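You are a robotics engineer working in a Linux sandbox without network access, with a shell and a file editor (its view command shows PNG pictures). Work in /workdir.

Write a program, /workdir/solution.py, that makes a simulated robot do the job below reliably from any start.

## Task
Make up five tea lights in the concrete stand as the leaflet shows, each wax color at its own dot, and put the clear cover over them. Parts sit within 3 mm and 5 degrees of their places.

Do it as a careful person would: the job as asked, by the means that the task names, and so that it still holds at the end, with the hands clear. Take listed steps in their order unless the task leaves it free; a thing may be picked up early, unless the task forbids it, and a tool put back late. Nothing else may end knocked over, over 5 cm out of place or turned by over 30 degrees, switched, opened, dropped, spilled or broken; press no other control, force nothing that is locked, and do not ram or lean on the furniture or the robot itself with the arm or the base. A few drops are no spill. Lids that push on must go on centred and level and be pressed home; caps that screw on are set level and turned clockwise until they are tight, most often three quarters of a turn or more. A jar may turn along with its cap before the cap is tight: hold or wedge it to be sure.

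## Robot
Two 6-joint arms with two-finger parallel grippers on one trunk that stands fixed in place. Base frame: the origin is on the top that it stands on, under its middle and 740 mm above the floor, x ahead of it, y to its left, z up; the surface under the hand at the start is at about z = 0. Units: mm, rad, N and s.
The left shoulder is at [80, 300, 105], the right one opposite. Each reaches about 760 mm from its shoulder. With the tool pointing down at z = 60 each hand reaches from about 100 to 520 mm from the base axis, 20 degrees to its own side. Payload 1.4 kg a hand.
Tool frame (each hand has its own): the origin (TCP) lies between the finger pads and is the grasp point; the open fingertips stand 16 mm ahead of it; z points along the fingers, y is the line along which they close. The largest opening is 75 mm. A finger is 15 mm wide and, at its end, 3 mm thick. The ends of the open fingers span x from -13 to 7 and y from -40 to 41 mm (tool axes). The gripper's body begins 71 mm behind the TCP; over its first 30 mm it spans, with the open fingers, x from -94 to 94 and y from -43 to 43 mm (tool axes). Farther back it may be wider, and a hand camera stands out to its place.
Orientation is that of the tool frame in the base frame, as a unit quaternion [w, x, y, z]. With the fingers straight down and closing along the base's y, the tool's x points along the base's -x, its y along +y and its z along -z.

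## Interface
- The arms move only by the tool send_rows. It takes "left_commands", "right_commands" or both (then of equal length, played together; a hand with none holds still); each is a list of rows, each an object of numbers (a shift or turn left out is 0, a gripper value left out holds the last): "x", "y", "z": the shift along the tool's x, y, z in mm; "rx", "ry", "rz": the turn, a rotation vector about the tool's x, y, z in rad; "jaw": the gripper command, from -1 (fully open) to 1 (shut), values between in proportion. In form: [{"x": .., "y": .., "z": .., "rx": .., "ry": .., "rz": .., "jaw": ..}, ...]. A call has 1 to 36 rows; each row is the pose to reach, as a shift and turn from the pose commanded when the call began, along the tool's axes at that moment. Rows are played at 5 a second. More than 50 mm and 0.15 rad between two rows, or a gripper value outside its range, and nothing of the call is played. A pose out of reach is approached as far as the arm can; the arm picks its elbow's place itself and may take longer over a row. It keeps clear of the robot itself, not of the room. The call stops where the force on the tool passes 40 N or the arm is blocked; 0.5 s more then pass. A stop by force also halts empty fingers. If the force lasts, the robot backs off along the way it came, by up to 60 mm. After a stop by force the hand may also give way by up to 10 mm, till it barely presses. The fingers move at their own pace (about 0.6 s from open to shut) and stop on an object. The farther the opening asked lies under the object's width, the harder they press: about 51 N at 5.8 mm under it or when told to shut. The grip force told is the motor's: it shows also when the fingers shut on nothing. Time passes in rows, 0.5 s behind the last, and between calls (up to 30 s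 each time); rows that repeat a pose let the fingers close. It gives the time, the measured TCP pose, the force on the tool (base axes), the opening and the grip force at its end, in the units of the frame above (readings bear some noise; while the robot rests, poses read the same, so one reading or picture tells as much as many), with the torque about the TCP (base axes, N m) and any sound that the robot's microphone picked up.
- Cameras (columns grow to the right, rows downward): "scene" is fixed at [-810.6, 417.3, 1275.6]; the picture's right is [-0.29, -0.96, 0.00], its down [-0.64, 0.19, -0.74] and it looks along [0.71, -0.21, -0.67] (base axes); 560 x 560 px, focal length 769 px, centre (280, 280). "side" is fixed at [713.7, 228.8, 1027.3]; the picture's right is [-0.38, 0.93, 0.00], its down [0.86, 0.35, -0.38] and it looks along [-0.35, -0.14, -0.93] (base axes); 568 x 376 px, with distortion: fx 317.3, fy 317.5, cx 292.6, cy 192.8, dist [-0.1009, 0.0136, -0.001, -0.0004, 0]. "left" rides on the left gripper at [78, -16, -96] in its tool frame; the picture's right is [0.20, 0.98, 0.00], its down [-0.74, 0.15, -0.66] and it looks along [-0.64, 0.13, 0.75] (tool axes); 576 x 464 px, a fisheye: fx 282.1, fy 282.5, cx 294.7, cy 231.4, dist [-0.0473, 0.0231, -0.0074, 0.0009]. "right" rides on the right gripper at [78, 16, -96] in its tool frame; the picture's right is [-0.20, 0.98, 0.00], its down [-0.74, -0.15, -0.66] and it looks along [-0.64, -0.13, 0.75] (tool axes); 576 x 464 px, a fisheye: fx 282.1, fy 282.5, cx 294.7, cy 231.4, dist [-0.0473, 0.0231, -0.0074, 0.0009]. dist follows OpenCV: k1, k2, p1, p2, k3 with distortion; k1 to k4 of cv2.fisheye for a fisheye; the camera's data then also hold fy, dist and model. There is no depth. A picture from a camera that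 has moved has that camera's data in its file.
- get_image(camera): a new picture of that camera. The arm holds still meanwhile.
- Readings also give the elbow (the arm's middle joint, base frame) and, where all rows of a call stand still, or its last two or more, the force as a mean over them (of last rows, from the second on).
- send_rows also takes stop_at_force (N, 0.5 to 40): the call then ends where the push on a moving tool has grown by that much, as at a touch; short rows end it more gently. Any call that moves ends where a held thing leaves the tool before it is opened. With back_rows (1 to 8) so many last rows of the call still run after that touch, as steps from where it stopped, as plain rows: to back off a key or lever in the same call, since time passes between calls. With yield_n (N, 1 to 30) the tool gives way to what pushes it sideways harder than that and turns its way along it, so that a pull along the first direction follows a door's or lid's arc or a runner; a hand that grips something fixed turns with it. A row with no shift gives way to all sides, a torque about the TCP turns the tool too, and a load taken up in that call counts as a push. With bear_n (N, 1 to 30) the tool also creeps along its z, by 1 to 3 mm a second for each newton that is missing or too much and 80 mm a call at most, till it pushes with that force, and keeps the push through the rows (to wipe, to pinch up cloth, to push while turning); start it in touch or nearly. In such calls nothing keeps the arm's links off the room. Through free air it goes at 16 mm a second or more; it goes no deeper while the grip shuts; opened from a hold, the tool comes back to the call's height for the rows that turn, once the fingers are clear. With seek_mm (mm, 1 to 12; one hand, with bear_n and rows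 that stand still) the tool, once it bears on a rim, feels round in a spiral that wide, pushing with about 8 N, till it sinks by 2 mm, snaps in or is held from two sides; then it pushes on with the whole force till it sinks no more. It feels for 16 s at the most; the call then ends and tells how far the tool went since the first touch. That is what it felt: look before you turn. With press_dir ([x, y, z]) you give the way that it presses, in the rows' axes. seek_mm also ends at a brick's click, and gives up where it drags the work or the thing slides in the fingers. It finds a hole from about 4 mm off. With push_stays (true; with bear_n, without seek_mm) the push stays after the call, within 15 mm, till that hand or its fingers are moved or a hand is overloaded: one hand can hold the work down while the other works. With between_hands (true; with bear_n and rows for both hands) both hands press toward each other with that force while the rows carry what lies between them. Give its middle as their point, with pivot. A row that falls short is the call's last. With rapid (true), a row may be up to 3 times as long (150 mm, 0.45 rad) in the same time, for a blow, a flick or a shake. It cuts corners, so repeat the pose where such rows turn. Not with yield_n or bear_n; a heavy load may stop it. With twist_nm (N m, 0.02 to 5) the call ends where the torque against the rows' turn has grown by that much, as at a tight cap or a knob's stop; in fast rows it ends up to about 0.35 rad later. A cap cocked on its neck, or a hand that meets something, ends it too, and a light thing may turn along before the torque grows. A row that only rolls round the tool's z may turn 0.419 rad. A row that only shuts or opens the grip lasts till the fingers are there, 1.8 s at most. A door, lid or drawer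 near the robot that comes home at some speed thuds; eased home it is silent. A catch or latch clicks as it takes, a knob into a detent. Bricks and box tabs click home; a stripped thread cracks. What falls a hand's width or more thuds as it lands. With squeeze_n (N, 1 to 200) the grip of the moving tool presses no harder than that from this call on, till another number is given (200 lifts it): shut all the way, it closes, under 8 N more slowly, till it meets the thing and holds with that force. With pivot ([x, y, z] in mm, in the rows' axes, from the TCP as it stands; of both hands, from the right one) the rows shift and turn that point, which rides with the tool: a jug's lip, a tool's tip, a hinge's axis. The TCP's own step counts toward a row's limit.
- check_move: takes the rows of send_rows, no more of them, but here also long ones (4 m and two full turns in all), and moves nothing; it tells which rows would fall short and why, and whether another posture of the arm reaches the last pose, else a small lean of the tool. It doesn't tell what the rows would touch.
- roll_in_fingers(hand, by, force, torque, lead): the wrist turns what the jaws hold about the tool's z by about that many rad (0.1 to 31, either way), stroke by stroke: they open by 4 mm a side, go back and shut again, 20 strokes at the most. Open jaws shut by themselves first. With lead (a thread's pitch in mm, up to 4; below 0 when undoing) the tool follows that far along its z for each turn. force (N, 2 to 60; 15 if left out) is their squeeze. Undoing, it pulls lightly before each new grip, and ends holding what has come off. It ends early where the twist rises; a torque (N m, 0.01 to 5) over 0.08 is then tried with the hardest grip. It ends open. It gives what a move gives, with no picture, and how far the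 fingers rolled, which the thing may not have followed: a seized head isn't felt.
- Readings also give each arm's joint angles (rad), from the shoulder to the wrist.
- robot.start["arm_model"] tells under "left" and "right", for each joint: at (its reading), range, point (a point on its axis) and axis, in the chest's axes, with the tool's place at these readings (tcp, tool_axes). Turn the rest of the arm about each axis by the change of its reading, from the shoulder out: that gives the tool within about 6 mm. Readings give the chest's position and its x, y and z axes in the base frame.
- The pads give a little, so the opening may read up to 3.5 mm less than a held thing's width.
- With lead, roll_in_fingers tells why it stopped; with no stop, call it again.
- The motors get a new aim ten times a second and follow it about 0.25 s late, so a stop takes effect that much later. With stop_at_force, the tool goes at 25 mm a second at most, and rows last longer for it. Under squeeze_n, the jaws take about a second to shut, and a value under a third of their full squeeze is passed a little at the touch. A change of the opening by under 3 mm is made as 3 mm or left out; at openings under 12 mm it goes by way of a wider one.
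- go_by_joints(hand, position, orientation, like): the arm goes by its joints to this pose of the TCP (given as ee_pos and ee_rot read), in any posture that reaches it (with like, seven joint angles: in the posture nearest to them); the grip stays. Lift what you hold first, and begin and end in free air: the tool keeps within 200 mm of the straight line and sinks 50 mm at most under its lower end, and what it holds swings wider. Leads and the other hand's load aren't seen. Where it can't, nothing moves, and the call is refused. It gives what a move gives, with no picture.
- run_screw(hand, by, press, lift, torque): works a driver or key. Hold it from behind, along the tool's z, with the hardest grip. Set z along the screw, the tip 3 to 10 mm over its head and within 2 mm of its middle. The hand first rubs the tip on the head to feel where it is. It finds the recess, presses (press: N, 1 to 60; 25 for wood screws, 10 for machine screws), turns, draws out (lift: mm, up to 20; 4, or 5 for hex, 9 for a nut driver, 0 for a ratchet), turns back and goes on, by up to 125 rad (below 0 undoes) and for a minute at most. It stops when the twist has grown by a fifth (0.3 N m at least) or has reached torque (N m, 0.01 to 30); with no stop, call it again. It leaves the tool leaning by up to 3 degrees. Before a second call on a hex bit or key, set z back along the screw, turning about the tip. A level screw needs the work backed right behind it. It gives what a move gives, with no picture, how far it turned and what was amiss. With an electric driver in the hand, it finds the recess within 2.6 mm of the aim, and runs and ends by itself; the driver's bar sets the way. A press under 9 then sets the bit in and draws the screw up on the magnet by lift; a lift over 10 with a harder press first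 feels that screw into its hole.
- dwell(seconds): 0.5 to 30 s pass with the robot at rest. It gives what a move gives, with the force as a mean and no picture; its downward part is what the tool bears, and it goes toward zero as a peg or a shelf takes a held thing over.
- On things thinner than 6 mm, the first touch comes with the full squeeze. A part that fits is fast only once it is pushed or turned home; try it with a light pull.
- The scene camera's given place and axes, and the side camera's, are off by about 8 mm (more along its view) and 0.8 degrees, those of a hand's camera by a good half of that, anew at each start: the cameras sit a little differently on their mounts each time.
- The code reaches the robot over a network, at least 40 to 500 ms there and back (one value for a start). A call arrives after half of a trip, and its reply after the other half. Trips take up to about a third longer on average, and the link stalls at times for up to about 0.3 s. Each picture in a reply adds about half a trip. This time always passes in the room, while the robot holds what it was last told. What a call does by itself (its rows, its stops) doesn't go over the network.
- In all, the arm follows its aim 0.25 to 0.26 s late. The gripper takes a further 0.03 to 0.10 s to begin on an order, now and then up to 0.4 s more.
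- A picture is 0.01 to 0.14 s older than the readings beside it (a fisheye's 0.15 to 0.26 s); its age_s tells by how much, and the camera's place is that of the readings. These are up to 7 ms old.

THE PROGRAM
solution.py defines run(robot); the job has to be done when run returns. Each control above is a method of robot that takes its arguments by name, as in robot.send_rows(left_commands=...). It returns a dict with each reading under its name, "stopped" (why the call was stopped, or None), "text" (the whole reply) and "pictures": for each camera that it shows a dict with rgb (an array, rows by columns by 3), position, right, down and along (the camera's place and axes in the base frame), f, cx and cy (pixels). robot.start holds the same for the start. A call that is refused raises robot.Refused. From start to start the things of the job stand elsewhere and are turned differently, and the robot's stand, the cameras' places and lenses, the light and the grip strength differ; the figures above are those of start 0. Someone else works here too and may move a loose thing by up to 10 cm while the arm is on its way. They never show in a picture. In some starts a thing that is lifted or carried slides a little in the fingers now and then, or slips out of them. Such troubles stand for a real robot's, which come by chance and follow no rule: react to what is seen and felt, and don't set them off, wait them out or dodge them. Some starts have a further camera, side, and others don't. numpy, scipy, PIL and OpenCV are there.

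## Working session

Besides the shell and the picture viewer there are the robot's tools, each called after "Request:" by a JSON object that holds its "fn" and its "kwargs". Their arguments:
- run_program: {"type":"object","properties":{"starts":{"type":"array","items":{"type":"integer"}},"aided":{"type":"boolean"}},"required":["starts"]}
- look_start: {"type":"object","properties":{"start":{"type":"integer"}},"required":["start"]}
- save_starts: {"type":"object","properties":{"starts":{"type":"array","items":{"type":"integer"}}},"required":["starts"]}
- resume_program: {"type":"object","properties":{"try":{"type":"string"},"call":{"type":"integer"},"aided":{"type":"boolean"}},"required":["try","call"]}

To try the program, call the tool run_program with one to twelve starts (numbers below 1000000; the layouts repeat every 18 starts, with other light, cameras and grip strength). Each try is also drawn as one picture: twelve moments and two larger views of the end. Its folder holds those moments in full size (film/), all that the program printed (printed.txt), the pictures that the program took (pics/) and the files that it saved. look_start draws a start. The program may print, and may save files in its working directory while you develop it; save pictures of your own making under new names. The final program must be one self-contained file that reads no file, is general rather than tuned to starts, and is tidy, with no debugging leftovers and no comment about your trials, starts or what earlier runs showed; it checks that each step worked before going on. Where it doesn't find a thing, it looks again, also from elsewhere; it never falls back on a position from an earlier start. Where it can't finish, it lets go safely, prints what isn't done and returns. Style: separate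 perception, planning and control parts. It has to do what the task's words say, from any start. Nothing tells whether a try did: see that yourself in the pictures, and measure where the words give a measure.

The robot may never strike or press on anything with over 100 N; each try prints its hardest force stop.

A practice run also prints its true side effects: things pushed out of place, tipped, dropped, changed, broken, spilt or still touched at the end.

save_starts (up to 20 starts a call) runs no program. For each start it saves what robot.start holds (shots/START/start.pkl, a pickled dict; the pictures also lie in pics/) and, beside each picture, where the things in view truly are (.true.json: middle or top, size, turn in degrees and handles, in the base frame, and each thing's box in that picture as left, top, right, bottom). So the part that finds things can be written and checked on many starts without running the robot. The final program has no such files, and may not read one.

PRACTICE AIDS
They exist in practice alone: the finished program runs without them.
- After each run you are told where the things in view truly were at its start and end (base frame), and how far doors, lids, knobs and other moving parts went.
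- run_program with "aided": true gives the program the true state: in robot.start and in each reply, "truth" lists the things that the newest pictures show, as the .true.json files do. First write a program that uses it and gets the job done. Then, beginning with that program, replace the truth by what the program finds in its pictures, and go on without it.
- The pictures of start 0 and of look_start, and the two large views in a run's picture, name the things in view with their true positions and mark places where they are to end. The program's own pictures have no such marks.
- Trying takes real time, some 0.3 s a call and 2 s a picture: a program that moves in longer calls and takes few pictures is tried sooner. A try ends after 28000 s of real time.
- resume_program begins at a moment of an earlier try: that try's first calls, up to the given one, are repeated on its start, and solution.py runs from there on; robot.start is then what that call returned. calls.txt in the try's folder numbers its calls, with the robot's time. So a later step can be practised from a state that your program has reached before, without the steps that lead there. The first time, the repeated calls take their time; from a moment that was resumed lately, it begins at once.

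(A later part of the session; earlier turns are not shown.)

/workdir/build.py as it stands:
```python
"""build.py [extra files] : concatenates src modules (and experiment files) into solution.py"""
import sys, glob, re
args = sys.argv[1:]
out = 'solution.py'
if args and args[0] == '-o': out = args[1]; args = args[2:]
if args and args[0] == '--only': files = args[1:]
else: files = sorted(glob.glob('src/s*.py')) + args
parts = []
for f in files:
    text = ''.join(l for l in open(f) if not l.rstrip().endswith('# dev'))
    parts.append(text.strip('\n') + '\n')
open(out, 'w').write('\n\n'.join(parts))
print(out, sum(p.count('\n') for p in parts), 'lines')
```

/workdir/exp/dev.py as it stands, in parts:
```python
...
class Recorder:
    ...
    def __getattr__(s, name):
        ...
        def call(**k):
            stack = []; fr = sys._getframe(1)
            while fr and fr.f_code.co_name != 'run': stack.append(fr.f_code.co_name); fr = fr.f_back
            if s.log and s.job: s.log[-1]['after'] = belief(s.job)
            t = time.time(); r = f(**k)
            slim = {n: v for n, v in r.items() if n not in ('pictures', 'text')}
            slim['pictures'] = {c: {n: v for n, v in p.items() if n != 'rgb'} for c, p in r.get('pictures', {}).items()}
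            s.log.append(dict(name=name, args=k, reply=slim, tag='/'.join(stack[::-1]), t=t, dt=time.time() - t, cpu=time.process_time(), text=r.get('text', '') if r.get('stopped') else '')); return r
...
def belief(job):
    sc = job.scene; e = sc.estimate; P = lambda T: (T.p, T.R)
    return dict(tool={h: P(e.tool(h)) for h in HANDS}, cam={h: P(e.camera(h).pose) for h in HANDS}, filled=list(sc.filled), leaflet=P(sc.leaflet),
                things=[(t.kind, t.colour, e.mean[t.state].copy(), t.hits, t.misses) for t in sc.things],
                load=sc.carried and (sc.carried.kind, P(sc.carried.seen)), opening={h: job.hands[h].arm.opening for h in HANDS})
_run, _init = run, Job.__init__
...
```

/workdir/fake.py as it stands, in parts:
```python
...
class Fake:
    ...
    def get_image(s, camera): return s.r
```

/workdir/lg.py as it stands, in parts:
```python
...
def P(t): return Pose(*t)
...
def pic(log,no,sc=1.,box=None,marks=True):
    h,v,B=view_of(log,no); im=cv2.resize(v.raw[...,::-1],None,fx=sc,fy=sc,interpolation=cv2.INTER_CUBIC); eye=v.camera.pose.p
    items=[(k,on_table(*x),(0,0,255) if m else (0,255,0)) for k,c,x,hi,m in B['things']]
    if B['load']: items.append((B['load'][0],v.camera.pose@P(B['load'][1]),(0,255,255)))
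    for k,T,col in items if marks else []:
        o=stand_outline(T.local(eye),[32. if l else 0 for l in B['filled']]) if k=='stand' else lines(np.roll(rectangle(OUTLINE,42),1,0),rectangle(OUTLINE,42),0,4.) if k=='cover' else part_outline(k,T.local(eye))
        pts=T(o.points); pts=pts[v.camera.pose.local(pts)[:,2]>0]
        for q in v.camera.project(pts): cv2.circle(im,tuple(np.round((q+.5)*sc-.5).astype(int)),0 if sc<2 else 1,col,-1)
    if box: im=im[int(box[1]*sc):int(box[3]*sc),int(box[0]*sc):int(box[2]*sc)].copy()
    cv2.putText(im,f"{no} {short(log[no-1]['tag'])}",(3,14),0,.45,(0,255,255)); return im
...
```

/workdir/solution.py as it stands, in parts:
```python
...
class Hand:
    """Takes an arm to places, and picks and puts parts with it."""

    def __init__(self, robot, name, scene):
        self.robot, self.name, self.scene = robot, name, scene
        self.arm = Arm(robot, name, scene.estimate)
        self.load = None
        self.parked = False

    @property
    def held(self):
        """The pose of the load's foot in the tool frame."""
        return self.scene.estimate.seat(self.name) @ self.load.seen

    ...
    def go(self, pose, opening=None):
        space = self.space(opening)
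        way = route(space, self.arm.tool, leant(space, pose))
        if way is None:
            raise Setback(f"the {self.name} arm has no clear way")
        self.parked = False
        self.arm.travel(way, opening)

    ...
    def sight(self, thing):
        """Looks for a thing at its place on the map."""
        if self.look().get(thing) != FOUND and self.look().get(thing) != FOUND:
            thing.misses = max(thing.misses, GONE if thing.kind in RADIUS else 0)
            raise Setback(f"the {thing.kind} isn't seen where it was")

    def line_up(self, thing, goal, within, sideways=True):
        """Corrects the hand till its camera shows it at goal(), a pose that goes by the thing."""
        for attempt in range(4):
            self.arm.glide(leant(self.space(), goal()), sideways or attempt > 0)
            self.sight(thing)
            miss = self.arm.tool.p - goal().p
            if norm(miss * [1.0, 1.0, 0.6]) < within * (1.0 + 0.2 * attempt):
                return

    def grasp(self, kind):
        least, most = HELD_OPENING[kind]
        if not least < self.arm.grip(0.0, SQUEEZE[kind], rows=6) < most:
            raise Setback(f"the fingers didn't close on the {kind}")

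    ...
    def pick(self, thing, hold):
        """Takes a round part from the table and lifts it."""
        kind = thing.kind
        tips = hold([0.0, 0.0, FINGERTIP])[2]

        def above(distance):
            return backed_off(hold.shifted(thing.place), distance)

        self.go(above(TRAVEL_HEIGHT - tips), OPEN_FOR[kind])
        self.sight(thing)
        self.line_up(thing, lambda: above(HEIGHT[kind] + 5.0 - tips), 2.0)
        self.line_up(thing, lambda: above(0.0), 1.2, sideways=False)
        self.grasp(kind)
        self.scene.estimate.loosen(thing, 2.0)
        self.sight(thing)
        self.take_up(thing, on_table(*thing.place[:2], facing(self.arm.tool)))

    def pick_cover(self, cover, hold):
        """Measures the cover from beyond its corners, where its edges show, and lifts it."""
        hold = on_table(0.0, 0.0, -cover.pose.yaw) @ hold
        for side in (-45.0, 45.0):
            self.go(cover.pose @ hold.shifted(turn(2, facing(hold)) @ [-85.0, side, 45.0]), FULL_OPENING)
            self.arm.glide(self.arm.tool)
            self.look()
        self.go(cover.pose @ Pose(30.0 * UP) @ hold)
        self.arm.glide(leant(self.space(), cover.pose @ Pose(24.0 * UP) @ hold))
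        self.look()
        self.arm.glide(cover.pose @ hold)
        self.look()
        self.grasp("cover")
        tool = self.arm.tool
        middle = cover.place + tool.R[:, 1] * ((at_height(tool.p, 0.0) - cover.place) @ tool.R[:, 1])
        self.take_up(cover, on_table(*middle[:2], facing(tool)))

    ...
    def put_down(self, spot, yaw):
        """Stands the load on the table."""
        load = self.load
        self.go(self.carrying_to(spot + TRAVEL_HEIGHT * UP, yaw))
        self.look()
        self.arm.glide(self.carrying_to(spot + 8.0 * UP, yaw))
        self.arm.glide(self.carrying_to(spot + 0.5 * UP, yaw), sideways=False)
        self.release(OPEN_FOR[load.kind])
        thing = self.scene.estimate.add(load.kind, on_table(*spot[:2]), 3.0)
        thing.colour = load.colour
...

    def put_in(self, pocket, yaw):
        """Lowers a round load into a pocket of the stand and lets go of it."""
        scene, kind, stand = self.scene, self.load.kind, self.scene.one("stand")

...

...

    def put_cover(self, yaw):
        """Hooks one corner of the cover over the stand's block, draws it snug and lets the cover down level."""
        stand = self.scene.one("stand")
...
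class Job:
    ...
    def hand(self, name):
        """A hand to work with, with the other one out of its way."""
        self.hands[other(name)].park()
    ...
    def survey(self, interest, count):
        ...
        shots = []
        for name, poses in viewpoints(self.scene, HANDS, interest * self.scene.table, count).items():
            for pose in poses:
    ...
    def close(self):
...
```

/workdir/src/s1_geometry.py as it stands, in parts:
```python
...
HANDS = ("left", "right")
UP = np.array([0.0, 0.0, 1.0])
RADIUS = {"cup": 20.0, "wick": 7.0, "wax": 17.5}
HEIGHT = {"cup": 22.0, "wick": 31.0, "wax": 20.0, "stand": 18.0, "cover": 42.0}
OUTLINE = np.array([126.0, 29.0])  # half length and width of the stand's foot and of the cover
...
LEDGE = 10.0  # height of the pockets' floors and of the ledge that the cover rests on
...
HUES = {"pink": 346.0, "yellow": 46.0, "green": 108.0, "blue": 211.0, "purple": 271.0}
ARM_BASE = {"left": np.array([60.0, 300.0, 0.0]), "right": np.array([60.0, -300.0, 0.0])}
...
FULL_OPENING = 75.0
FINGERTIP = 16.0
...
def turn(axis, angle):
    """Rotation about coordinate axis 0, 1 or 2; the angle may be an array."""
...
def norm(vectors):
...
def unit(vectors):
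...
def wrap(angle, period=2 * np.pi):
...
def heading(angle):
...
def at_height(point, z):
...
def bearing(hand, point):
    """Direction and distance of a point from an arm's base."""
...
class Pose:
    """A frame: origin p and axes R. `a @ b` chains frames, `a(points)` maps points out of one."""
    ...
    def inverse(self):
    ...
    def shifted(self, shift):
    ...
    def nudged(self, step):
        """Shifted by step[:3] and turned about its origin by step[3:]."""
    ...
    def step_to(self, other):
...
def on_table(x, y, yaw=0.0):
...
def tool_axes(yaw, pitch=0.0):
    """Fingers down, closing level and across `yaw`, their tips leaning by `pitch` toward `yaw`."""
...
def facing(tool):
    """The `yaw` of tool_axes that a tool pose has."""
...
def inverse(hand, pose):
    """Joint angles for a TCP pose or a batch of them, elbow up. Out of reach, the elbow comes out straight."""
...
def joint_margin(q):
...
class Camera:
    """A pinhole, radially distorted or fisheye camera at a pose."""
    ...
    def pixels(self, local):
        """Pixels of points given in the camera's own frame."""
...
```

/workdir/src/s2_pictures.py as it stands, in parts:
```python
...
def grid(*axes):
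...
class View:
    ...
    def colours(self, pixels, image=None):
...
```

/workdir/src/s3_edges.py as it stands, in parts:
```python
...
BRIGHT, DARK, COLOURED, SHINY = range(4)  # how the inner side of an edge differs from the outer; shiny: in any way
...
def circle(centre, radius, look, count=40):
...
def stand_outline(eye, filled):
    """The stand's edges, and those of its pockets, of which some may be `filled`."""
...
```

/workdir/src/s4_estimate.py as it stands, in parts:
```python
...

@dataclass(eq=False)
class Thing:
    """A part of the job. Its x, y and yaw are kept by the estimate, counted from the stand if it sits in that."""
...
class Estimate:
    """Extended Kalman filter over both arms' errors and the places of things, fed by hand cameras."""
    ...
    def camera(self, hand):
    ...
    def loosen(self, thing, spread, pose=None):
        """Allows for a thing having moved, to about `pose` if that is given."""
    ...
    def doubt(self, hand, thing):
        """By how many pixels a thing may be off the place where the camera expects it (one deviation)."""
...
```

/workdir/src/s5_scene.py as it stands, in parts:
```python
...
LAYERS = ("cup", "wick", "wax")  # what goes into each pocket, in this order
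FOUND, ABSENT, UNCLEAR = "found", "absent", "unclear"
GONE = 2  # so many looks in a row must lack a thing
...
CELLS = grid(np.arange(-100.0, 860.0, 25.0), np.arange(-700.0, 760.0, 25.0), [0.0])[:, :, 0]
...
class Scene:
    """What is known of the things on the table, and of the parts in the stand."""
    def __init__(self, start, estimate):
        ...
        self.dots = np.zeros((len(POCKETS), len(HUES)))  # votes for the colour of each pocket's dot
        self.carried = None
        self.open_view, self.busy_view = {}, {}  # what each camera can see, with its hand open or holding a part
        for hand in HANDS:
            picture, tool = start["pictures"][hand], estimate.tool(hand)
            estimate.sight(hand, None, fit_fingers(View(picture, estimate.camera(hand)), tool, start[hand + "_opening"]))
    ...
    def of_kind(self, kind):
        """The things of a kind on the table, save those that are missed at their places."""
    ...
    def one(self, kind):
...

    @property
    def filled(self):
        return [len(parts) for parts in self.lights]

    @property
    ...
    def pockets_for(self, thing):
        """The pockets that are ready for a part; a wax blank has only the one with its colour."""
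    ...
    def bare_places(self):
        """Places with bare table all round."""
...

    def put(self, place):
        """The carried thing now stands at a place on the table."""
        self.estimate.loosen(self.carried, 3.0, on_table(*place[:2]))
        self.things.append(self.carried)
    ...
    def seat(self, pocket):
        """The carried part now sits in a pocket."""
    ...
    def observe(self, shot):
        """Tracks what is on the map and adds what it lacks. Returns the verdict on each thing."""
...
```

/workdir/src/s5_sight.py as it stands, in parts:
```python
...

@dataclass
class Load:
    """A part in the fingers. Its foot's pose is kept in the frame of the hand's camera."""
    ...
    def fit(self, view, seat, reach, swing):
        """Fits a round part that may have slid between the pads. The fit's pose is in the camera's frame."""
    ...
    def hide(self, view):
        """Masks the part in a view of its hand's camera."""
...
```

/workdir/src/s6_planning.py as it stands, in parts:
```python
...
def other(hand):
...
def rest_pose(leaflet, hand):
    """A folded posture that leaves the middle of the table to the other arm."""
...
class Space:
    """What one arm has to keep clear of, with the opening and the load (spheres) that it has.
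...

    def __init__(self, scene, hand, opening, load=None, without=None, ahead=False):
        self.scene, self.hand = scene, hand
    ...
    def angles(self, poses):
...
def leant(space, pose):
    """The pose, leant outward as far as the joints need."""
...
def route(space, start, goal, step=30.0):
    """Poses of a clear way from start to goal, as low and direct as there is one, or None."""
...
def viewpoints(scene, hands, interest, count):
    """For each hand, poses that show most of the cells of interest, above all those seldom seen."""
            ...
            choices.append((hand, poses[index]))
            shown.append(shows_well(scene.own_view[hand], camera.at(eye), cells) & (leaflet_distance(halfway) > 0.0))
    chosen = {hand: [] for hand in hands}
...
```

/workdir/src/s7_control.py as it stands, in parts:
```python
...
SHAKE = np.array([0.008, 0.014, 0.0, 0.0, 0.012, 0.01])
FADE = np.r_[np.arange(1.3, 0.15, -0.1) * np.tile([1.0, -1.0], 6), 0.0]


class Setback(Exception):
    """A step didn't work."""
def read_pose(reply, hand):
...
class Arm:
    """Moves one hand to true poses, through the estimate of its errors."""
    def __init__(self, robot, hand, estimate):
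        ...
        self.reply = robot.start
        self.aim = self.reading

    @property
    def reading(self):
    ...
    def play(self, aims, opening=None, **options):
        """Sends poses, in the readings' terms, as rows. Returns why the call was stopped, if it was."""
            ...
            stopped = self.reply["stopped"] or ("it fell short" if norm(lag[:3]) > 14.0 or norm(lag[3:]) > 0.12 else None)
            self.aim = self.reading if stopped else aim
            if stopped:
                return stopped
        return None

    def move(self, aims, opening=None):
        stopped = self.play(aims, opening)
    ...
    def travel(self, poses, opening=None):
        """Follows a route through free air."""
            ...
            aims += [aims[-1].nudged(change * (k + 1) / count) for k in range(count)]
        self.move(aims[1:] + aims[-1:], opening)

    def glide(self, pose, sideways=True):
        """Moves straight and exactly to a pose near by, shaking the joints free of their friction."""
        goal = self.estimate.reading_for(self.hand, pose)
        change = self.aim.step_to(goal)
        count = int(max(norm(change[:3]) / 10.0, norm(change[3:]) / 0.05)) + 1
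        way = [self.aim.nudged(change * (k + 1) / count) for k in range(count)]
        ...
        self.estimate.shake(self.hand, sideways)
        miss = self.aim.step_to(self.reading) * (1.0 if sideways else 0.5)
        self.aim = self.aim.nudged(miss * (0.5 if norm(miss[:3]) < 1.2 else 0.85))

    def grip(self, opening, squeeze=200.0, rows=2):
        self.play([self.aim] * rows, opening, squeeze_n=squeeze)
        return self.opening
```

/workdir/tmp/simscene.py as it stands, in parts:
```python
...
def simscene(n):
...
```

```bash
cd /workdir && cat > src/s6_transfers.py <<'E'
from s6_planning import *  # dev
# ======================================================================================
# Planning, part 2: how to take hold of a part and where to put it
# ======================================================================================

# A cup is pinched by its wall, as it would buckle if it were squeezed across.
WALL = 19.3
OPEN_FOR = {"cup": 17.0, "wick": 20.0, "wax": 50.0, "cover": FULL_OPENING}
RELEASE_TO = {"cup": 13.0, "wick": 13.0, "wax": 43.0, "cover": 72.0}
BITE = {"cup": 9.0, "wick": 7.0, "wax": 7.0, "cover": 20.0}  # how far below a part's top the fingertips go
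DEEP_BITE = {"cup": 11.0, "wick": 14.0, "wax": 12.0}  # the same, where it goes down on the table again
RELEASE_HEIGHT = {"cup": 12.5, "wick": 12.8, "wax": 22.0, "cover": LEDGE}  # of a part's foot, in the stand
AIM_HEIGHT = {"cup": 23.0, "wick": 24.0, "wax": 47.0, "cover": 26.0}  # where it is lined up
CARRY_HEIGHT = {"cup": 42.0, "wick": 42.0, "wax": 54.0, "cover": 52.0}  # where it comes in over the stand
YAWS = np.radians(np.arange(0.0, 360.0, 12.0))
PITCHES = np.radians(np.arange(-15.0, 50.0, 3.0))
NO_WAY = 1000.0


@dataclass
class Transfer:
    """One hand takes a part at `hold`, the TCP's pose from the part's foot."""
    hand: str
    hold: Pose
    cost: float
    spot: np.ndarray = None  # a place on the table, if the part can't go straight into the stand


def holds(kind, hand, bite, yaws=YAWS, along=0.0):
    """TCP poses relative to a part's foot, for each pitch and yaw."""
    pitch, yaw = grid(PITCHES, yaws).reshape(-1, 2).T
    axes = tool_axes(yaw, pitch)
    middle = np.stack([-2.0 + 4.0 * np.clip(pitch / 0.5, -1.0, 1.0), 0.0 * pitch, FINGERTIP - 0.4 + 0.0 * pitch], -1)
    if kind == "cup":
        middle[:, 1] = -WALL if hand == "left" else WALL
        along = -2.0 * (1.0 - pitch[:, None] / 0.37)
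    return Pose((HEIGHT[kind] - bite) * UP + along * heading(yaw) - (axes @ middle[..., None])[..., 0], axes)


def far_holds(toward):
    """TCP poses that reach farthest: one finger over a cup's near rim, the other outside under it.

    The cup tips up into the pads as they close.
    """
    pitch, yaw, roll = grid(np.radians(np.arange(30.0, 67.0, 2.0)), toward + np.linspace(-0.3, 0.3, 7), [-1.0, 1.0]).reshape(-1, 3).T
    axes = tool_axes(yaw, pitch) @ turn(2, roll * np.pi / 2)
    middle = np.stack([-2.0 + 0.0 * pitch, 0.0 * pitch, FINGERTIP - 5.5 * np.cos(pitch)], -1)
    wall = (HEIGHT["cup"] - 5.5) * UP - (WALL - 0.5) * heading(yaw)
    return Pose(wall - (axes @ middle[..., None])[..., 0], axes)


def turned(hold, yaws):
    return Pose(turn(2, yaws) @ hold.p, turn(2, yaws) @ hold.R)


def backed_off(poses, distance):
    """Poses drawn back, halfway between along the fingers and straight up."""
    return poses.shifted(distance * unit(UP - poses.R[..., 2]))


def load_spheres(kind, pose):
    """Spheres that cover a part with its foot at `pose` in the tool frame."""
    if kind == "cover":
        centres, radius = grid(np.linspace(-112.0, 112.0, 12), [-15.0, 15.0], [15.0, 28.0]).reshape(-1, 3), 17.0
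    elif kind == "wick":
        centres, radius = np.vstack([circle(3.0 * UP, 4.0, BRIGHT, 4).points, 12.0 * UP]), 4.0
    else:
        centres, radius = circle(HEIGHT[kind] / 2 * UP, RADIUS[kind] - 10.0, BRIGHT, 6).points, 12.0
    return pose(centres), np.full(len(centres), radius)


def pose_costs(space, stages, least_gap=1.5):
    """How awkward a move through the stages is, for each entry of the batches."""
    gaps = np.min([space.gaps(poses) for poses in stages], 0)
    q = np.array([space.angles(poses) for poses in stages])
    strain = np.maximum(0.1 - joint_margin(q), 0.0).max(0) * 8.0 + np.maximum(0.7 - q[..., 2], 0.0).max(0) * 3.0
    return np.where(gaps > least_gap, 0.3 * np.maximum(7.0 - gaps, 0.0) + strain + 0.1 * np.abs(q[0, :, 5]), NO_WAY)


def table_costs(scene, hand, thing, place, hold):
    """Costs of taking a part from a place on the table, or of putting it there."""
    space = Space(scene, hand, OPEN_FOR[thing.kind], without=[thing], ahead=True)
    return pose_costs(space, [backed_off(hold.shifted(place), distance) for distance in (0.0, 15.0, 32.0)])


def blindness(scene, hand, poses):
    """How little of the stand the hand's camera sees past its fingers and their load, at each TCP pose."""
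    marks = scene.one("stand").pose(grid(np.linspace(-120.0, 120.0, 11), [-24.0, 24.0], [HEIGHT["stand"]]).reshape(-1, 3))
    local = scene.estimate.seat(hand).local((marks - poses.p[:, None]) @ poses.R)
    view = scene.busy_view[hand]
    shown = (view.colours(view.camera.pixels(local), view.clear) > 0) * np.minimum(130.0 / norm(local), 1.0) ** 2
    return np.maximum(1.0 - shown.sum(1) / 8.0, 0.0)


def pocket_costs(scene, hand, kind, pocket, hold):
    space = Space(scene, hand, RELEASE_TO[kind], without=scene.lights[pocket], ahead=True)
    heights = (RELEASE_HEIGHT[kind], AIM_HEIGHT[kind], max(AIM_HEIGHT[kind], 36.0))
    stages = [hold.shifted(scene.pocket(pocket) + height * UP) for height in heights]
    return pose_costs(space, stages) + 3.0 * blindness(scene, hand, stages[1])


def cover_costs(scene, hand, hold):
    space = Space(scene, hand, FULL_OPENING, without=scene.of_kind("cover"), ahead=True)
    return pose_costs(space, [hold.shifted(scene.one("stand").place + height * UP) for height in (LEDGE, CARRY_HEIGHT["cover"] - 4.0)])


def join(hand, hold, take, put, pitch_cost, spot=None):
    """The cheapest transfer, given the costs of taking and of putting by pitch and yaw."""
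    take, put = take.reshape(len(PITCHES), -1), put.reshape(len(PITCHES), -1)
    costs = take.min(1) + put.min(1) + pitch_cost * np.abs(PITCHES + 0.05)
    best = costs.argmin()
    return Transfer(hand, hold[best * take.shape[1] + take[best].argmin()], costs[best], spot)


def cheapest(transfers):
    return min(transfers, key=lambda transfer: transfer.cost)


def free_spots(scene, thing, hands):
    """Free places on the table in easy reach of the hands, the best first."""
    spots = np.reshape([place for place in scene.bare_places() if norm(place - thing.place) > 40.0], (-1, 3))
    room = np.array([scene.room(spot, thing) for spot in spots])
    stretch = np.max([np.abs(norm(spots - ARM_BASE[hand]) - 330.0) for hand in hands], 0)
    costs = np.maximum(75.0 - room, 0.0) * 4.0 + np.maximum(stretch - 70.0, 0.0) * 2.0 + 0.2 * norm(spots - thing.place)
    return [spots[index] for index in np.argsort(costs) if room[index] > RADIUS[thing.kind] + 15.0]


def plan_transfer(scene, thing, pocket):
    """The best way to bring a round part to a pocket: straight, or first to a spot on the table."""
    kind = thing.kind
    hold, deep = ({hand: holds(kind, hand, bite[kind]) for hand in HANDS} for bite in (BITE, DEEP_BITE))
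    puts = {hand: pocket_costs(scene, hand, kind, pocket, hold[hand]) for hand in HANDS}

    def straight(hand, place):
        return join(hand, hold[hand], table_costs(scene, hand, thing, place, hold[hand]), puts[hand], 8.0)

    best = cheapest([straight(hand, thing.place) for hand in HANDS])
    putter = min(HANDS, key=lambda hand: join(hand, hold[hand], 0.0 * puts[hand], puts[hand], 8.0).cost)
    for hand in HANDS if best.cost > 5.0 else ():
        take = table_costs(scene, hand, thing, thing.place, deep[hand])
        far = far_holds(bearing(hand, thing.place)[0])
        stretch = table_costs(scene, hand, thing, thing.place, far) + 6.0 - 6.0 * far.R[:, 2, 2] * -1.0 if kind == "cup" else [NO_WAY]
        for spot in free_spots(scene, thing, {hand, putter})[:4] if min(*take, *stretch) < NO_WAY else []:
            first = cheapest([join(hand, deep[hand], take, table_costs(scene, hand, thing, spot, deep[hand]), 1.0, spot),
                              Transfer(hand, far[np.argmin(stretch)], np.min(stretch) + 3.0, spot)])
            first.cost += 2.5 + straight(putter, spot).cost
            best = cheapest([best, first])
    return best if best.cost < NO_WAY else None


def plan_cover(scene, cover):
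    """The best way to bring the cover over the stand, held as near its middle as can be."""
    ends, transfers = np.array([0.0, np.pi]), []
    for hand, along in itertools.product(HANDS, (0.0, -12.0, 12.0, -25.0, 25.0, -45.0, 45.0)):
        space = Space(scene, hand, FULL_OPENING, without=[cover], ahead=True)
        hold, fitted = (holds("cover", hand, BITE["cover"], thing.pose.yaw + ends, along) for thing in (cover, scene.one("stand")))
        take = pose_costs(space, [hold.shifted(cover.place + rise * UP) for rise in (0.0, 8.0)])
        transfers.append(join(hand, hold, take + 0.06 * abs(along), cover_costs(scene, hand, fitted), 3.0))
    best = cheapest(transfers)
    return best if best.cost < NO_WAY else None


def plan_put(scene, hand, hold, pocket):
    """The best yaw for the carried part in its pocket, or for the cover on the stand; None if there is none."""
    if scene.carried.kind == "cover":
        yaws = scene.one("stand").pose.yaw + np.array([0.0, np.pi])
        costs = cover_costs(scene, hand, turned(hold, yaws))
    else:
        yaws, costs = YAWS, pocket_costs(scene, hand, scene.carried.kind, pocket, turned(hold, YAWS))
    return yaws[costs.argmin()] if costs.min() < NO_WAY else None


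def plan_set_down(scene, hand, hold, spot=None):
    """A pose on the table for the carried part: at a spot, else at another free one or where it came from."""
    thing = scene.carried
    spots = [] if thing.kind == "cover" else [spot] * (spot is not None) + free_spots(scene, thing, [hand])[:12]
    for place in spots:
        costs = table_costs(scene, hand, thing, place, turned(hold, YAWS))
        if costs.min() < NO_WAY and scene.room(place) > RADIUS[thing.kind] + 10.0:
            return on_table(*place[:2], YAWS[costs.argmin()])
    return thing.pose
E
python3 - <<'E'
def sub(f,a,b,n=1):
    s=open(f).read(); assert s.count(a)>=1,(f,a); open(f,'w').write(s.replace(a,b) if n==0 else s.replace(a,b,n))
f='/workdir/src/s6_transfers.py'
sub(f,"stretch = table_costs(scene, hand, thing, thing.place, far) + 6.0 - 6.0 * far.R[:, 2, 2] * -1.0 if kind == \"cup\" else [NO_WAY]",
"stretch = table_costs(scene, hand, thing, thing.place, far) + 6.0 * (1.0 + far.R[:, 2, 2]) + NO_WAY * (kind != \"cup\")")
f='/workdir/src/s6_planning.py'
sub(f,"load=None, without=None, ahead=False","load=None, without=(), ahead=False")
sub(f,"scene.own_view[hand]","scene.open_view[hand]")
f='/workdir/src/s7_control.py'
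sub(f,"FADE = np.r_[np.arange(1.3, 0.15, -0.1) * np.tile([1.0, -1.0], 6), 0.0]\n","""FADE = np.r_[np.arange(1.3, 0.15, -0.1) * np.tile([1.0, -1.0], 6), 0.0]
SETTLING = np.array([0.5, 0.5, 0.5, 0.003, 0.003, 0.003])  # how near its aim the TCP then comes to rest
SAGGING = np.array([0.3, 0.3, 1.2, 0.002, 0.002, 0.002])  # by how much that rest may differ in another posture
""")
sub(f,"        self.aim = self.reading\n\n","        self.aim, self.doubt = self.reading, (8.0 * SETTLING) ** 2  # the pose last commanded, and its variances\n\n")
sub(f,"""            self.aim = self.reading if stopped else aim
            if stopped:
                return stopped
""","""            if stopped:
                self.aim, self.doubt = self.reading, (8.0 * SETTLING) ** 2
                return stopped
            self.aim = aim
""")
sub(f,"""        self.move(aims[1:] + aims[-1:], opening)
""","""        self.move(aims[1:] + aims[-1:], opening)
        self.doubt = np.minimum(self.doubt + SAGGING**2, np.maximum(self.doubt, (2.0 * SAGGING) ** 2))
""")
sub(f,'''shaking the joints free of their friction."""''','''shaking the joints free of their friction.

        Returns whether it got there, rather than being held up by something under the hand.
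        """''')
sub(f,"""        miss = self.aim.step_to(self.reading) * (1.0 if sideways else 0.5)
        self.aim = self.aim.nudged(miss * (0.5 if norm(miss[:3]) < 1.2 else 0.85))
""","""        miss = self.aim.step_to(self.reading)
        if change[2] < -3.0 and miss[2] > 2.5 + 3.0 * np.sqrt(self.doubt[2]):
            return False
        gain = self.doubt / (self.doubt + (SETTLING * (1.0 if sideways else 2.0)) ** 2)
        self.aim, self.doubt = self.aim.nudged(gain * miss), (1.0 - gain) * self.doubt + (0.25 * SETTLING) ** 2
        return True
""")
E
cat > src/s8_hand.py <<'E'
from s7_control import *  # dev
# ======================================================================================
# Control, part 2: one hand's skills, each checked by its camera
# ======================================================================================

TRAVEL_HEIGHT = 50.0  # nothing on the table stands this tall
SQUEEZE = {"cup": 8.0, "wick": 8.0, "wax": 8.0, "cover": 14.0}
HELD_OPENING = {"cup": (1.5, 8.0), "wick": (0.6, 3.5), "wax": (33.0, 37.5), "cover": (54.0, 60.0)}


class Hand:
    """Takes an arm to places, and picks and puts parts with it."""

    def __init__(self, robot, name, scene):
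        self.robot, self.name, self.scene = robot, name, scene
        self.arm = Arm(robot, name, scene.estimate)
        self.load = None
        self.parked = False

    @property
    def held(self):
        """The pose of the load's foot in the tool frame."""
        return self.scene.estimate.seat(self.name) @ self.load.seen

    def carrying(self, pose):
        """The tool pose that has the load's foot at a pose."""
        return pose @ self.held.inverse()

    def space(self, opening=None):
        load = load_spheres(self.load.kind, self.held) if self.load else None
        return Space(self.scene, self.name, self.arm.opening if opening is None else opening, load)

    # ---- moving

    def go(self, pose, opening=None):
        space = self.space(opening)
        way = route(space, self.arm.tool, leant(space, pose))
        if way is None:
            raise Setback(f"the {self.name} arm has no clear way")
        self.parked = False
        self.arm.travel(way, opening)

    def park(self):
        if not self.parked:
            self.go(rest_pose(self.scene.leaflet, self.name))
            self.parked = True

    def withdraw(self):
        """Draws the fingers back and up, or their load straight up, above all things."""
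        space, start = self.space(), self.arm.tool
        height = TRAVEL_HEIGHT + 3.0 - ((start @ self.held).p if self.load else start([0.0, 0.0, FINGERTIP]))[2]
        rises = np.linspace(0.0, height, int(height / 13.0) + 2)[1:] if height > 4.0 else []
        if len(rises):
            self.arm.travel([leant(space, start.shifted(rise * UP) if self.load else backed_off(start, rise)) for rise in rises])

    # ---- looking

    def shoot(self):
        picture = self.robot.get_image(camera=self.name)["pictures"][self.name]
        return self.scene.shot(self.name, picture, self.arm.opening)

    def look(self):
        """Takes a picture into the map. Returns the things that it shows at their places."""
        shot = self.shoot()
        if self.load:
            self.load.hide(shot.view)
        return {thing for thing, verdict in self.scene.observe(shot).items() if verdict == FOUND}

    def sight(self, thing):
        """Looks for a thing at its place on the map; the stand may also show by the parts in it."""
        marks = {thing, *self.scene.seated} if thing.kind == "stand" else {thing}
        if not (marks & self.look() or marks & self.look()):
            thing.misses = GONE
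        if thing.misses >= GONE:
            raise Setback(f"the {thing.kind} isn't seen where it was")

    def line_up(self, thing, goal, within, sideways=True):
        """Corrects the hand till its camera shows it at goal(), a pose that goes by the thing."""
        for attempt in range(5):
            if not self.arm.glide(leant(self.space(), goal()), sideways or attempt > 0):
                raise Setback(f"the {self.name} hand met something on its way down")
            self.sight(thing)
            if norm((self.arm.tool.p - goal().p) * [1.0, 1.0, 0.6]) < within * (1.0 + 0.2 * attempt):
                return

    # ---- picking

    def approach(self, thing, hold):
        """Brings the open fingers round a part on the table."""
        tips = hold([0.0, 0.0, FINGERTIP])[2] - abs(hold.R[2, 1]) * OPEN_FOR[thing.kind] / 2

        def above(distance):
            return backed_off(hold.shifted(thing.place), distance)

        self.go(above(TRAVEL_HEIGHT - tips), OPEN_FOR[thing.kind])
        self.sight(thing)
        self.line_up(thing, lambda: above(HEIGHT[thing.kind] + 5.0 - tips), 2.0)
        self.line_up(thing, lambda: above(0.0), 1.2, sideways=False)

    def grasp(self, kind):
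        least, most = HELD_OPENING[kind]
        if not least < self.arm.grip(0.0, SQUEEZE[kind], rows=6) < most:
            raise Setback(f"the fingers didn't close on the {kind}")

    def take_up(self, thing, pose):
        self.scene.take(thing)
        self.load = Load(thing.kind, self.scene.estimate.camera(self.name).pose.inverse() @ pose)
        self.withdraw()
        self.look()

    def pick(self, thing, hold):
        """Takes a round part from the table and lifts it."""
        self.approach(thing, hold)
        self.grasp(thing.kind)
        self.scene.estimate.loosen(thing, 2.0)
        if abs(hold.R[2, 1]) < 0.1:
            self.sight(thing)
            self.take_up(thing, on_table(*thing.place[:2]))
        else:
            foot = [-2.0, np.sign(hold.R[2, 1]) * WALL, FINGERTIP - BITE["cup"] + HEIGHT["cup"]]
            self.shoot()
            self.take_up(thing, self.arm.tool @ Pose(foot, tool_axes(0.0)))
            self.load.seen = self.load.fit(self.shoot().view, self.scene.estimate.seat(self.name), 6.0, 0.15).pose

    def pick_cover(self, cover, hold):
        """Measures the cover from beyond its corners, where its edges show, and lifts it."""
        hold, seen = on_table(0.0, 0.0, -cover.pose.yaw) @ hold, set()
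        for side in (-45.0, 45.0):
            self.go(cover.pose @ hold.shifted(turn(2, facing(hold)) @ [-85.0, side, 45.0]), FULL_OPENING)
            self.arm.glide(self.arm.tool)
            seen |= self.look()
        self.go(cover.pose @ Pose(30.0 * UP) @ hold)
        self.arm.glide(leant(self.space(), cover.pose @ Pose(24.0 * UP) @ hold))
        self.look()
        if cover not in seen or cover.misses:
            cover.misses = GONE
            raise Setback("the cover isn't seen where it was")
        self.arm.glide(cover.pose @ hold)
        self.look()
        self.grasp("cover")
        tool = self.arm.tool
        middle = cover.place + tool.R[:, 1] * ((at_height(tool.p, 0.0) - cover.place) @ tool.R[:, 1])
        self.take_up(cover, on_table(*middle[:2], cover.pose.yaw + wrap(facing(tool) - cover.pose.yaw, np.pi)))

    # ---- putting

    def release(self, opening):
        self.arm.grip(opening)
        self.load = None

    def put_down(self, pose):
        """Stands the load on the table."""
        thing = self.scene.carried
        self.go(self.carrying(pose.shifted(TRAVEL_HEIGHT * UP)))
        self.look()
        if self.scene.room(pose.p) < RADIUS.get(thing.kind, OUTLINE[1]):
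            raise Setback(f"the spot for the {thing.kind} is taken")
        self.arm.glide(self.carrying(pose.shifted(8.0 * UP)))
        self.arm.glide(self.carrying(pose.shifted(0.5 * UP)), sideways=False)
        self.release(OPEN_FOR[thing.kind])
        self.scene.put(pose)
        self.withdraw()
        self.look()

    def put_in(self, pocket, yaw):
        """Lowers a round load into a pocket of the stand and lets go of it."""
        scene, kind, stand = self.scene, self.load.kind, self.scene.one("stand")

        def over(height):
            return self.carrying(Pose(scene.pocket(pocket) + height * UP, turn(2, yaw)))

        self.go(over(CARRY_HEIGHT[kind]))
        self.sight(stand)
        self.line_up(stand, lambda: over(AIM_HEIGHT[kind]), 0.8)
        lowest = RELEASE_HEIGHT[kind]
        if kind == "wax":
            lowest = max(lowest, LEDGE + HEIGHT["cup"] + 2.0 - over(0.0)([[-7.5, 0.0, 14.7], [4.9, 0.0, 16.7]])[:, 2].min())
        self.line_up(stand, lambda: over(lowest), 0.7 if kind == "wick" else 2.0, sideways=False)
        self.release(RELEASE_TO[kind])
        part = scene.seat(pocket)
        self.withdraw()
        if part not in self.look() and kind != "wick":
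            print("unverified", kind, pocket)

    def put_cover(self, yaw):
        """Hooks one corner of the cover over the stand's block, draws it snug and lets the cover down level."""
        stand = self.scene.one("stand")

        def over(height, aside=0.0, tilt=0.0):
            frame = on_table(*stand.place[:2], yaw + wrap(stand.pose.yaw - yaw, np.pi))
            return self.carrying(frame @ Pose((aside, aside, height), turn(0, -tilt)))

        self.go(over(CARRY_HEIGHT["cover"]))
        self.sight(stand)
        self.line_up(stand, lambda: over(CARRY_HEIGHT["cover"] - 4.0), 1.5)
        self.line_up(stand, lambda: over(AIM_HEIGHT["cover"], 2.0, 0.07), 1.0)
        self.arm.glide(over(13.0, 2.0, 0.07), sideways=False)
        self.look()
        self.arm.glide(over(12.0, -1.5, 0.07))
        self.look()
        self.arm.glide(over(7.0, -1.0))
        self.look()
        self.release(RELEASE_TO["cover"])
        self.scene.carried, self.scene.covered = None, True
        self.withdraw()
        self.look()

    def recover(self):
        """After a setback: lets go of what hasn't been lifted, gives up a load that is lost, and gets clear."""
        if self.load:
            least, most = HELD_OPENING[self.load.kind]
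            if not least < self.arm.grip(None) < most:
                thing = self.scene.carried
                self.scene.put((self.arm.tool @ self.held))
                thing.misses, self.load = GONE, None
        elif self.arm.tool.p[2] < TRAVEL_HEIGHT + FINGERTIP:
            self.arm.grip(min(self.arm.opening + 12.0, FULL_OPENING) if self.arm.gripping else None)
        self.withdraw()
E
cat > src/s9_job.py <<'E'
from s8_hand import *  # dev
# ======================================================================================
# The job
# ======================================================================================

PATIENCE = 10  # setbacks that each stage of the job may have


class Job:
    def __init__(self, robot):
        start = robot.start
        estimate = Estimate({hand: read_pose(start, hand) for hand in HANDS},
                            {hand: Camera(start["pictures"][hand]) for hand in HANDS})
        self.scene = Scene(start, estimate)
        self.hands = {hand: Hand(robot, hand, self.scene) for hand in HANDS}
        self.tries = Counter()

    def hand(self, name):
        """A hand to work with, with the other one out of its way."""
        self.hands[other(name)].park()
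        return self.hands[name]

    def survey(self, interest, count):
        """Looks over the cells of interest with the cameras of the hands."""
        shots = []
        names = [name for name, hand in self.hands.items() if not hand.load]
        for name, poses in viewpoints(self.scene, HANDS if len(names) < 2 else names, interest * self.scene.table, count).items():
            for pose in poses:
                hand = self.hands[name]
                try:
                    self.hand(name).go(pose, None if hand.load else FULL_OPENING)
                except Setback:
                    continue
                shots.append(hand.shoot())
                if hand.load:
                    hand.load.hide(shots[-1].view)
        self.scene.survey(shots)

    def find(self, kinds):
        """Searches for what the map lacks of some kinds: where it was missed, then all over the table."""
        scene = self.scene
        for near, count in ((140.0, 4), (200.0, 6), (None, 22), (None, 12), (None, 12)):
            lacking = [kind for kind in kinds if scene.lacking(kind) > 0]
            missed = [thing for thing in scene.things if thing.kind in lacking and thing.misses >= GONE]
            if lacking and near is None:
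                self.survey(0.4**scene.looks, count)
            elif missed:
                self.survey(np.any([norm(CELLS - thing.place) < near for thing in missed], 0) * 1.0, count)

    def fetch(self, kind):
        """Picks up the next part of a kind. Returns the hand, and the spot where it has to change its hold."""
        scene = self.scene
        self.find(["stand", kind])
        choices = [(thing, pocket) for thing in scene.of_kind(kind) if scene.one("stand")
                   for pocket in ([None] if kind == "cover" else scene.pockets_for(thing))]
        if not choices:
            raise Setback(f"the next {kind} or its place isn't found")
        thing, pocket = min(choices, key=lambda choice: (self.tries[choice[0]] // 2, norm(choice[0].place - scene.one("stand").place)))
        self.tries[thing] += 1
        transfer = plan_cover(scene, thing) if kind == "cover" else plan_transfer(scene, thing, pocket)
        if transfer is None:
            raise Setback(f"a {kind} is out of reach")
        hand = self.hand(transfer.hand)
        (hand.pick_cover if kind == "cover" else hand.pick)(thing, transfer.hold)
        return hand, transfer.spot

    def deliver(self, hand):
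        """Puts a hand's load in its place. Returns False if the hand can't get it there."""
        scene = self.scene
        self.find(["stand"])
        for pocket in [] if not scene.one("stand") else [None] if hand.load.kind == "cover" else scene.pockets_for(scene.carried):
            yaw = plan_put(scene, hand.name, hand.held.inverse(), pocket)
            if yaw is not None:
                self.hand(hand.name)
                hand.put_cover(yaw) if pocket is None else hand.put_in(pocket, yaw)
                return True
        return False

    def set_down(self, hand, spot=None):
        self.hand(hand.name).put_down(plan_set_down(self.scene, hand.name, hand.held.inverse(), spot))

    def advance(self, kind):
        """Moves one part of a kind on: into its place, or to where it can be taken better."""
        hand, spot = next((hand for hand in self.hands.values() if hand.load), None), None
        if hand is None:
            hand, spot = self.fetch(kind)
        else:
            self.tries[hand.load] += 1
        if spot is not None or self.tries[hand.load] > 1 or not self.deliver(hand):
            self.set_down(hand, spot)

    def done(self, kind):
        return self.scene.covered if kind == "cover" else min(self.scene.filled) > LAYERS.index(kind)

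    def stage(self, kind):
        setbacks = 0
        for _ in range(4 * PATIENCE):
            if self.done(kind) or setbacks > PATIENCE:
                break
            try:
                if setbacks:
                    for hand in self.hands.values():
                        hand.recover()
                self.advance(kind)
            except Setback as setback:
                print(setback)
                setbacks += 1
        return self.done(kind)

    def run(self):
        self.find(list(HEIGHT))
        for kind in (*LAYERS, "cover"):
            if not self.stage(kind):
                print(f"Not done: the {kind} stage; parts per pocket: {self.scene.filled}")
                break
        for hand in self.hands.values():
            hand.recover()
            if hand.load:
                self.set_down(hand)
            hand.park()


def run(robot):
    Job(robot).run()
E
python3 - <<'E'
def sub(f,a,b,n=1):
    s=open(f).read(); assert s.count(a)>=1,(f,a); open(f,'w').write(s.replace(a,b) if n==0 else s.replace(a,b,n))
f='/workdir/src/s5_scene.py'
sub(f,"        self.carried = None\n        self.open_view","        self.carried, self.covered = None, False\n        self.open_view")
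sub(f,'''    def put(self, place):
        """The carried thing now stands at a place on the table."""
        self.estimate.loosen(self.carried, 3.0, on_table(*place[:2]))''','''    def put(self, pose):
        """The carried thing now stands on the table."""
        self.estimate.loosen(self.carried, 3.0, pose)''')
sub('/workdir/src/s5_sight.py',"@dataclass\nclass Load","@dataclass(eq=False)\nclass Load")
f='/workdir/src/s7_control.py'
sub(f,'''    @property
    def force(self):
        return np.array(self.reply[self.hand + "_wrist_force"])
''','''    @property
    def gripping(self):
        return self.reply[self.hand + "_gripper_force"] > 3.0
''')
sub(f,'''    def grip(self, opening, squeeze=200.0, rows=2):
        self.play([self.aim] * rows, opening, squeeze_n=squeeze)
''','''    def grip(self, opening, squeeze=200.0, rows=2):
        """Sets the opening, or with None only reads it."""
        self.play([self.aim] * rows, opening, **({} if opening is None else {"squeeze_n": squeeze}))
''')
f='/workdir/src/s9_job.py'
sub(f,'''        setbacks = 0
        for _ in range(4 * PATIENCE):
            if self.done(kind) or setbacks > PATIENCE:
                break
            try:
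                if setbacks:
                    for hand in self.hands.values():
                        hand.recover()
                self.advance(kind)
            except Setback as setback:
                print(setback)
                setbacks += 1
''','''        setbacks, upset = 0, False
        for _ in range(4 * PATIENCE):
            if self.done(kind) or setbacks > PATIENCE:
                break
            try:
                for hand in self.hands.values() if upset else ():
                    hand.recover()
                upset = False
                self.advance(kind)
            except Setback as setback:
                print(setback)
                setbacks, upset = setbacks + 1, True
''')
sub(f,'''        names = [name for name, hand in self.hands.items() if not hand.load]
        for name, poses in viewpoints(self.scene, HANDS if len(names) < 2 else names, interest''','''        for name, poses in viewpoints(self.scene, HANDS, interest''')
f='/workdir/exp/dev.py'
sub(f,"things=[(t.kind, t.colour, e.mean[t.state].copy(), t.hits, t.misses) for t in sc.things],","things=[(t.kind, list(HUES)[t.votes.argmax()] if t.kind == 'wax' else None, np.r_[t.place[:2], t.pose.yaw], t.hits, t.misses) for t in sc.things],\n                seated=[(t.kind, P(t.pose), e.mean[t.state].copy(), t.hits, t.misses) for t in sc.seated], doubt={h: job.hands[h].arm.doubt for h in HANDS},")
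sub(f,"load=sc.carried and (sc.carried.kind, P(sc.carried.seen))","load=next(((h.load.kind, P(h.load.seen)) for h in job.hands.values() if h.load), None)")
sub(f,"    t = time.time()\n    try:","    import builtins; globals()['print'] = lambda *a, **k: builtins.print(f'#{len(robot.log)}', *a, **k)\n    t = time.time()\n    try:")
f='/workdir/lg.py'
sub(f,"stand_outline(T.local(eye),[32. if l else 0 for l in B['filled']])","stand_outline(T.local(eye),B['filled'])")
sub(f,"    if B['load']: items","    items+=[(k,P(T),(0,0,255) if m else (255,255,0)) for k,T,x,hi,m in B.get('seated',[]) if k!='wick']\n    if B['load']: items")
E
cat tmp/simscene.py tmp/r2.py
```

```text
"""dev: a Scene filled from the layout's true places"""
import sys; sys.path.insert(0,'/workdir')
from lg import *
LAY=pickle.load(open('/workdir/layouts.pkl','rb'))
def simscene(n):
    s=pickle.load(open(f'/workdir/shots/{n}/start.pkl','rb')); est=Estimate({h:rpose(s,h) for h in HANDS},{h:Camera(s['pictures'][h]) for h in HANDS}); sc=Scene(s,est)
    L=LAY[n%18]
    for k,c,x,y,yaw in L['things']:
        if k is None: continue
        t=est.add(k,on_table(x,y,np.radians(yaw)),1.); t.colour=c; sc.things.append(t)
    sc.looks+=1; sc.grey_looks+=sc.table&(CELLS[...,1]<520)&(CELLS[...,0]<800)&(CELLS[...,0]>0)
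    return sc
from simscene import *
import time
def pl(p): return f'{p.hand[0]}{np.degrees(np.arccos(-p.hold.R[2,2])):.0f}/{p.cost:.1f}{"R" if p.spot is not None else ""}' if p else 'NONE'
for n in map(int,sys.argv[1:]) if sys.argv[1:] else range(18):
    sc=simscene(n); t=time.time(); print(n,end=' ')
    for lev,kind in enumerate(LAYERS):
        for k,th in enumerate(sc.of_kind(kind)):
            print(f'{kind[:2]}:'+pl(plan_transfer(sc,th,k)),end=' ')
            sc.things.remove(th); sc.filled[k]=lev+1
    if sc.one('cover'):
        p=plan_cover(sc,sc.one('cover')); print('cover',pl(p),p and p.hold.p.round(),end=' ')
    print(round(time.time()-t))
```

```bash
cd /workdir && sed -i "s/t.colour=c; //" tmp/simscene.py && cat > tmp/r2.py <<'E'
from simscene import *
import time
def pl(p): return f'{p.hand[0]}{np.degrees(np.arccos(-p.hold.R[2,2])):.0f}/{p.cost:.1f}{("F" if abs(p.hold.R[2,1])>.1 else "R") if p.spot is not None else ""}' if p else 'NONE'
for n in map(int,sys.argv[1:]) if sys.argv[1:] else range(18):
    sc=simscene(n); t=time.time(); print(n,end=' ')
    for lev,kind in enumerate(LAYERS):
        print('|',end='')
        for k,th in enumerate(sorted(sc.of_kind(kind),key=lambda t:norm(t.place-sc.one('stand').place))):
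            p=plan_transfer(sc,th,k); print(pl(p),end=' ')
            sc.take(th); sc.seat(k)
    if sc.one('cover'):
        p=plan_cover(sc,sc.one('cover')); print('cover',pl(p),end=' ')
    print(round(time.time()-t))
E
cd tmp; (python3 r2.py 0 1 2 3 4 5 6 7 8 > a.txt 2>&1 &  python3 r2.py 9 10 11 12 13 14 15 16 17 > b.txt 2>&1; wait); cat a.txt b.txt
```

```text
0 |l15/3.3 l6/1.2 l36/3.4R r45/3.5R r58/9.2F |l27/4.3 r3/0.8 r3/0.3 l3/0.2 r36/3.3R |r24/3.8 l21/3.3 l3/1.1 r3/0.2 r3/0.3 cover r6/0.7 15
1 |l3/0.3 r12/1.9 r36/3.3R l33/3.3R r46/8.0F |r3/0.2 r3/0.2 l27/4.3 l3/0.2 l39/3.3R |r3/0.2 l3/0.5 r3/0.3 r3/0.2 l3/0.3 17
2 |l3/0.2 l3/0.2 l39/3.4R l3/0.2 l33/3.3R |l3/0.2 l3/0.0 l3/0.0 l24/4.2 l3/0.1 |l3/0.2 l3/0.2 l3/0.2 l3/0.2 l3/0.2 cover l3/0.2 9
3 |l3/0.1 l3/0.2 l3/0.1 l3/0.2 l3/0.1 |l3/0.0 l3/0.1 l3/0.1 l3/0.0 l3/0.0 |l3/0.5 l3/0.5 l3/0.0 r21/3.6 r3/2.0 cover l3/0.2 6
4 |l3/0.2 l3/0.3 l36/3.4R l40/7.5F l42/3.4R |l3/0.2 l3/0.1 l27/4.2 l3/0.1 l3/0.2 |l3/2.2 l3/0.2 l3/0.1 l3/0.1 r3/0.8 cover l3/0.2 10
5 |l3/0.1 l3/0.1 l3/0.2 l3/0.2 l30/4.8 |l3/0.2 l3/0.2 l3/0.0 l3/0.0 l3/0.1 |l3/0.2 l3/0.1 l3/0.3 l3/0.3 l6/0.9 cover l3/0.3 7
6 |l27/4.5 l9/1.5 l33/3.3R r48/4.2R r48/8.2F |r15/2.4 r3/0.6 l3/0.3 r3/0.1 r3/0.1 |r15/3.2 r3/0.8 r3/0.3 r3/0.2 r3/0.2 13
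7 |l3/0.2 l3/0.3 l3/0.2 l3/0.4 l40/7.5F |l3/0.2 l9/1.5 l3/0.0 l3/0.1 l3/0.2 |l3/0.2 l3/0.2 l3/0.2 l3/0.3 r6/1.5 7
8 |l3/0.2 r27/4.4 l24/4.2 l39/3.4R l40/7.4F |r3/0.3 r3/0.3 l3/0.6 r3/0.1 l3/0.1 |r3/0.9 r3/0.1 r3/0.1 l3/0.1 l3/0.2 cover r3/0.1 13
9 |l3/0.2 l3/0.2 l6/1.4 l3/0.2 l39/3.4R |l3/0.2 l3/0.2 l3/0.1 l3/0.2 l12/2.1 |l3/0.3 l3/0.2 l3/0.4 r27/4.5 l3/0.2 cover l9/0.8 7
10 |l3/0.1 l3/0.3 l3/0.2 l36/3.4R l27/4.7 |l3/0.2 l3/0.1 l36/3.2R l3/0.1 l3/0.1 |l3/0.2 l3/0.3 l3/0.1 l3/0.1 l3/0.1 cover l3/0.2 9
11 |r3/0.3 l9/1.3 r36/3.3R r58/9.2F l48/8.3F |r6/1.6 r3/0.2 r3/0.1 l48/3.6R r48/3.8R |r6/2.3 l30/4.8 r3/0.2 l3/0.5 r3/0.2 cover r3/0.4 16
12 |l3/0.1 l3/0.2 l3/0.2 l3/0.1 l3/0.3 |l3/0.1 l3/0.0 l3/0.2 l3/0.1 l27/4.2 |l3/0.2 l3/0.2 l3/0.3 l3/0.2 l3/0.1 6
13 |l3/0.1 l3/0.2 l3/0.1 l3/0.1 l3/0.3 |l3/0.1 l3/0.0 l3/0.0 l3/0.0 l3/0.0 |l3/0.2 l3/0.2 l3/0.8 r24/3.8 r3/1.9 cover l9/0.8 6
14 |l3/0.1 l3/0.2 l6/1.1 l30/4.9 l39/3.4R |l3/0.0 l3/0.0 l30/4.6 l3/0.0 l45/3.4R |l3/0.2 l6/1.4 l3/0.3 l3/0.1 r3/1.1 cover l3/0.2 8
15 |l3/0.1 l3/0.1 l3/0.6 l36/3.4R l45/3.5R |l3/0.2 l3/0.0 l3/0.1 l3/0.0 l3/0.1 |l3/0.2 l3/0.2 l3/0.1 l3/0.1 l3/0.1 cover l3/0.3 9
16 |l3/0.1 r3/0.1 r3/0.1 l3/0.4 l15/2.4 |l3/0.1 r3/0.3 r3/0.9 r3/0.0 l6/1.4 |r3/1.3 r3/0.5 r0/0.4 r3/0.3 r3/0.6 7
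17 |l3/0.1 l3/0.3 l45/3.5R l36/3.4R l45/3.5R |l3/0.1 l3/0.5 l3/0.1 l3/0.1 l3/0.5 |l3/0.2 l3/0.2 l3/0.2 l3/0.3 l9/1.4 cover l3/0.2 11
```

```bash
cd /workdir && python3 build.py exp/dev.py && python3 -c "import solution"
```

```text
solution.py 2162 lines
```

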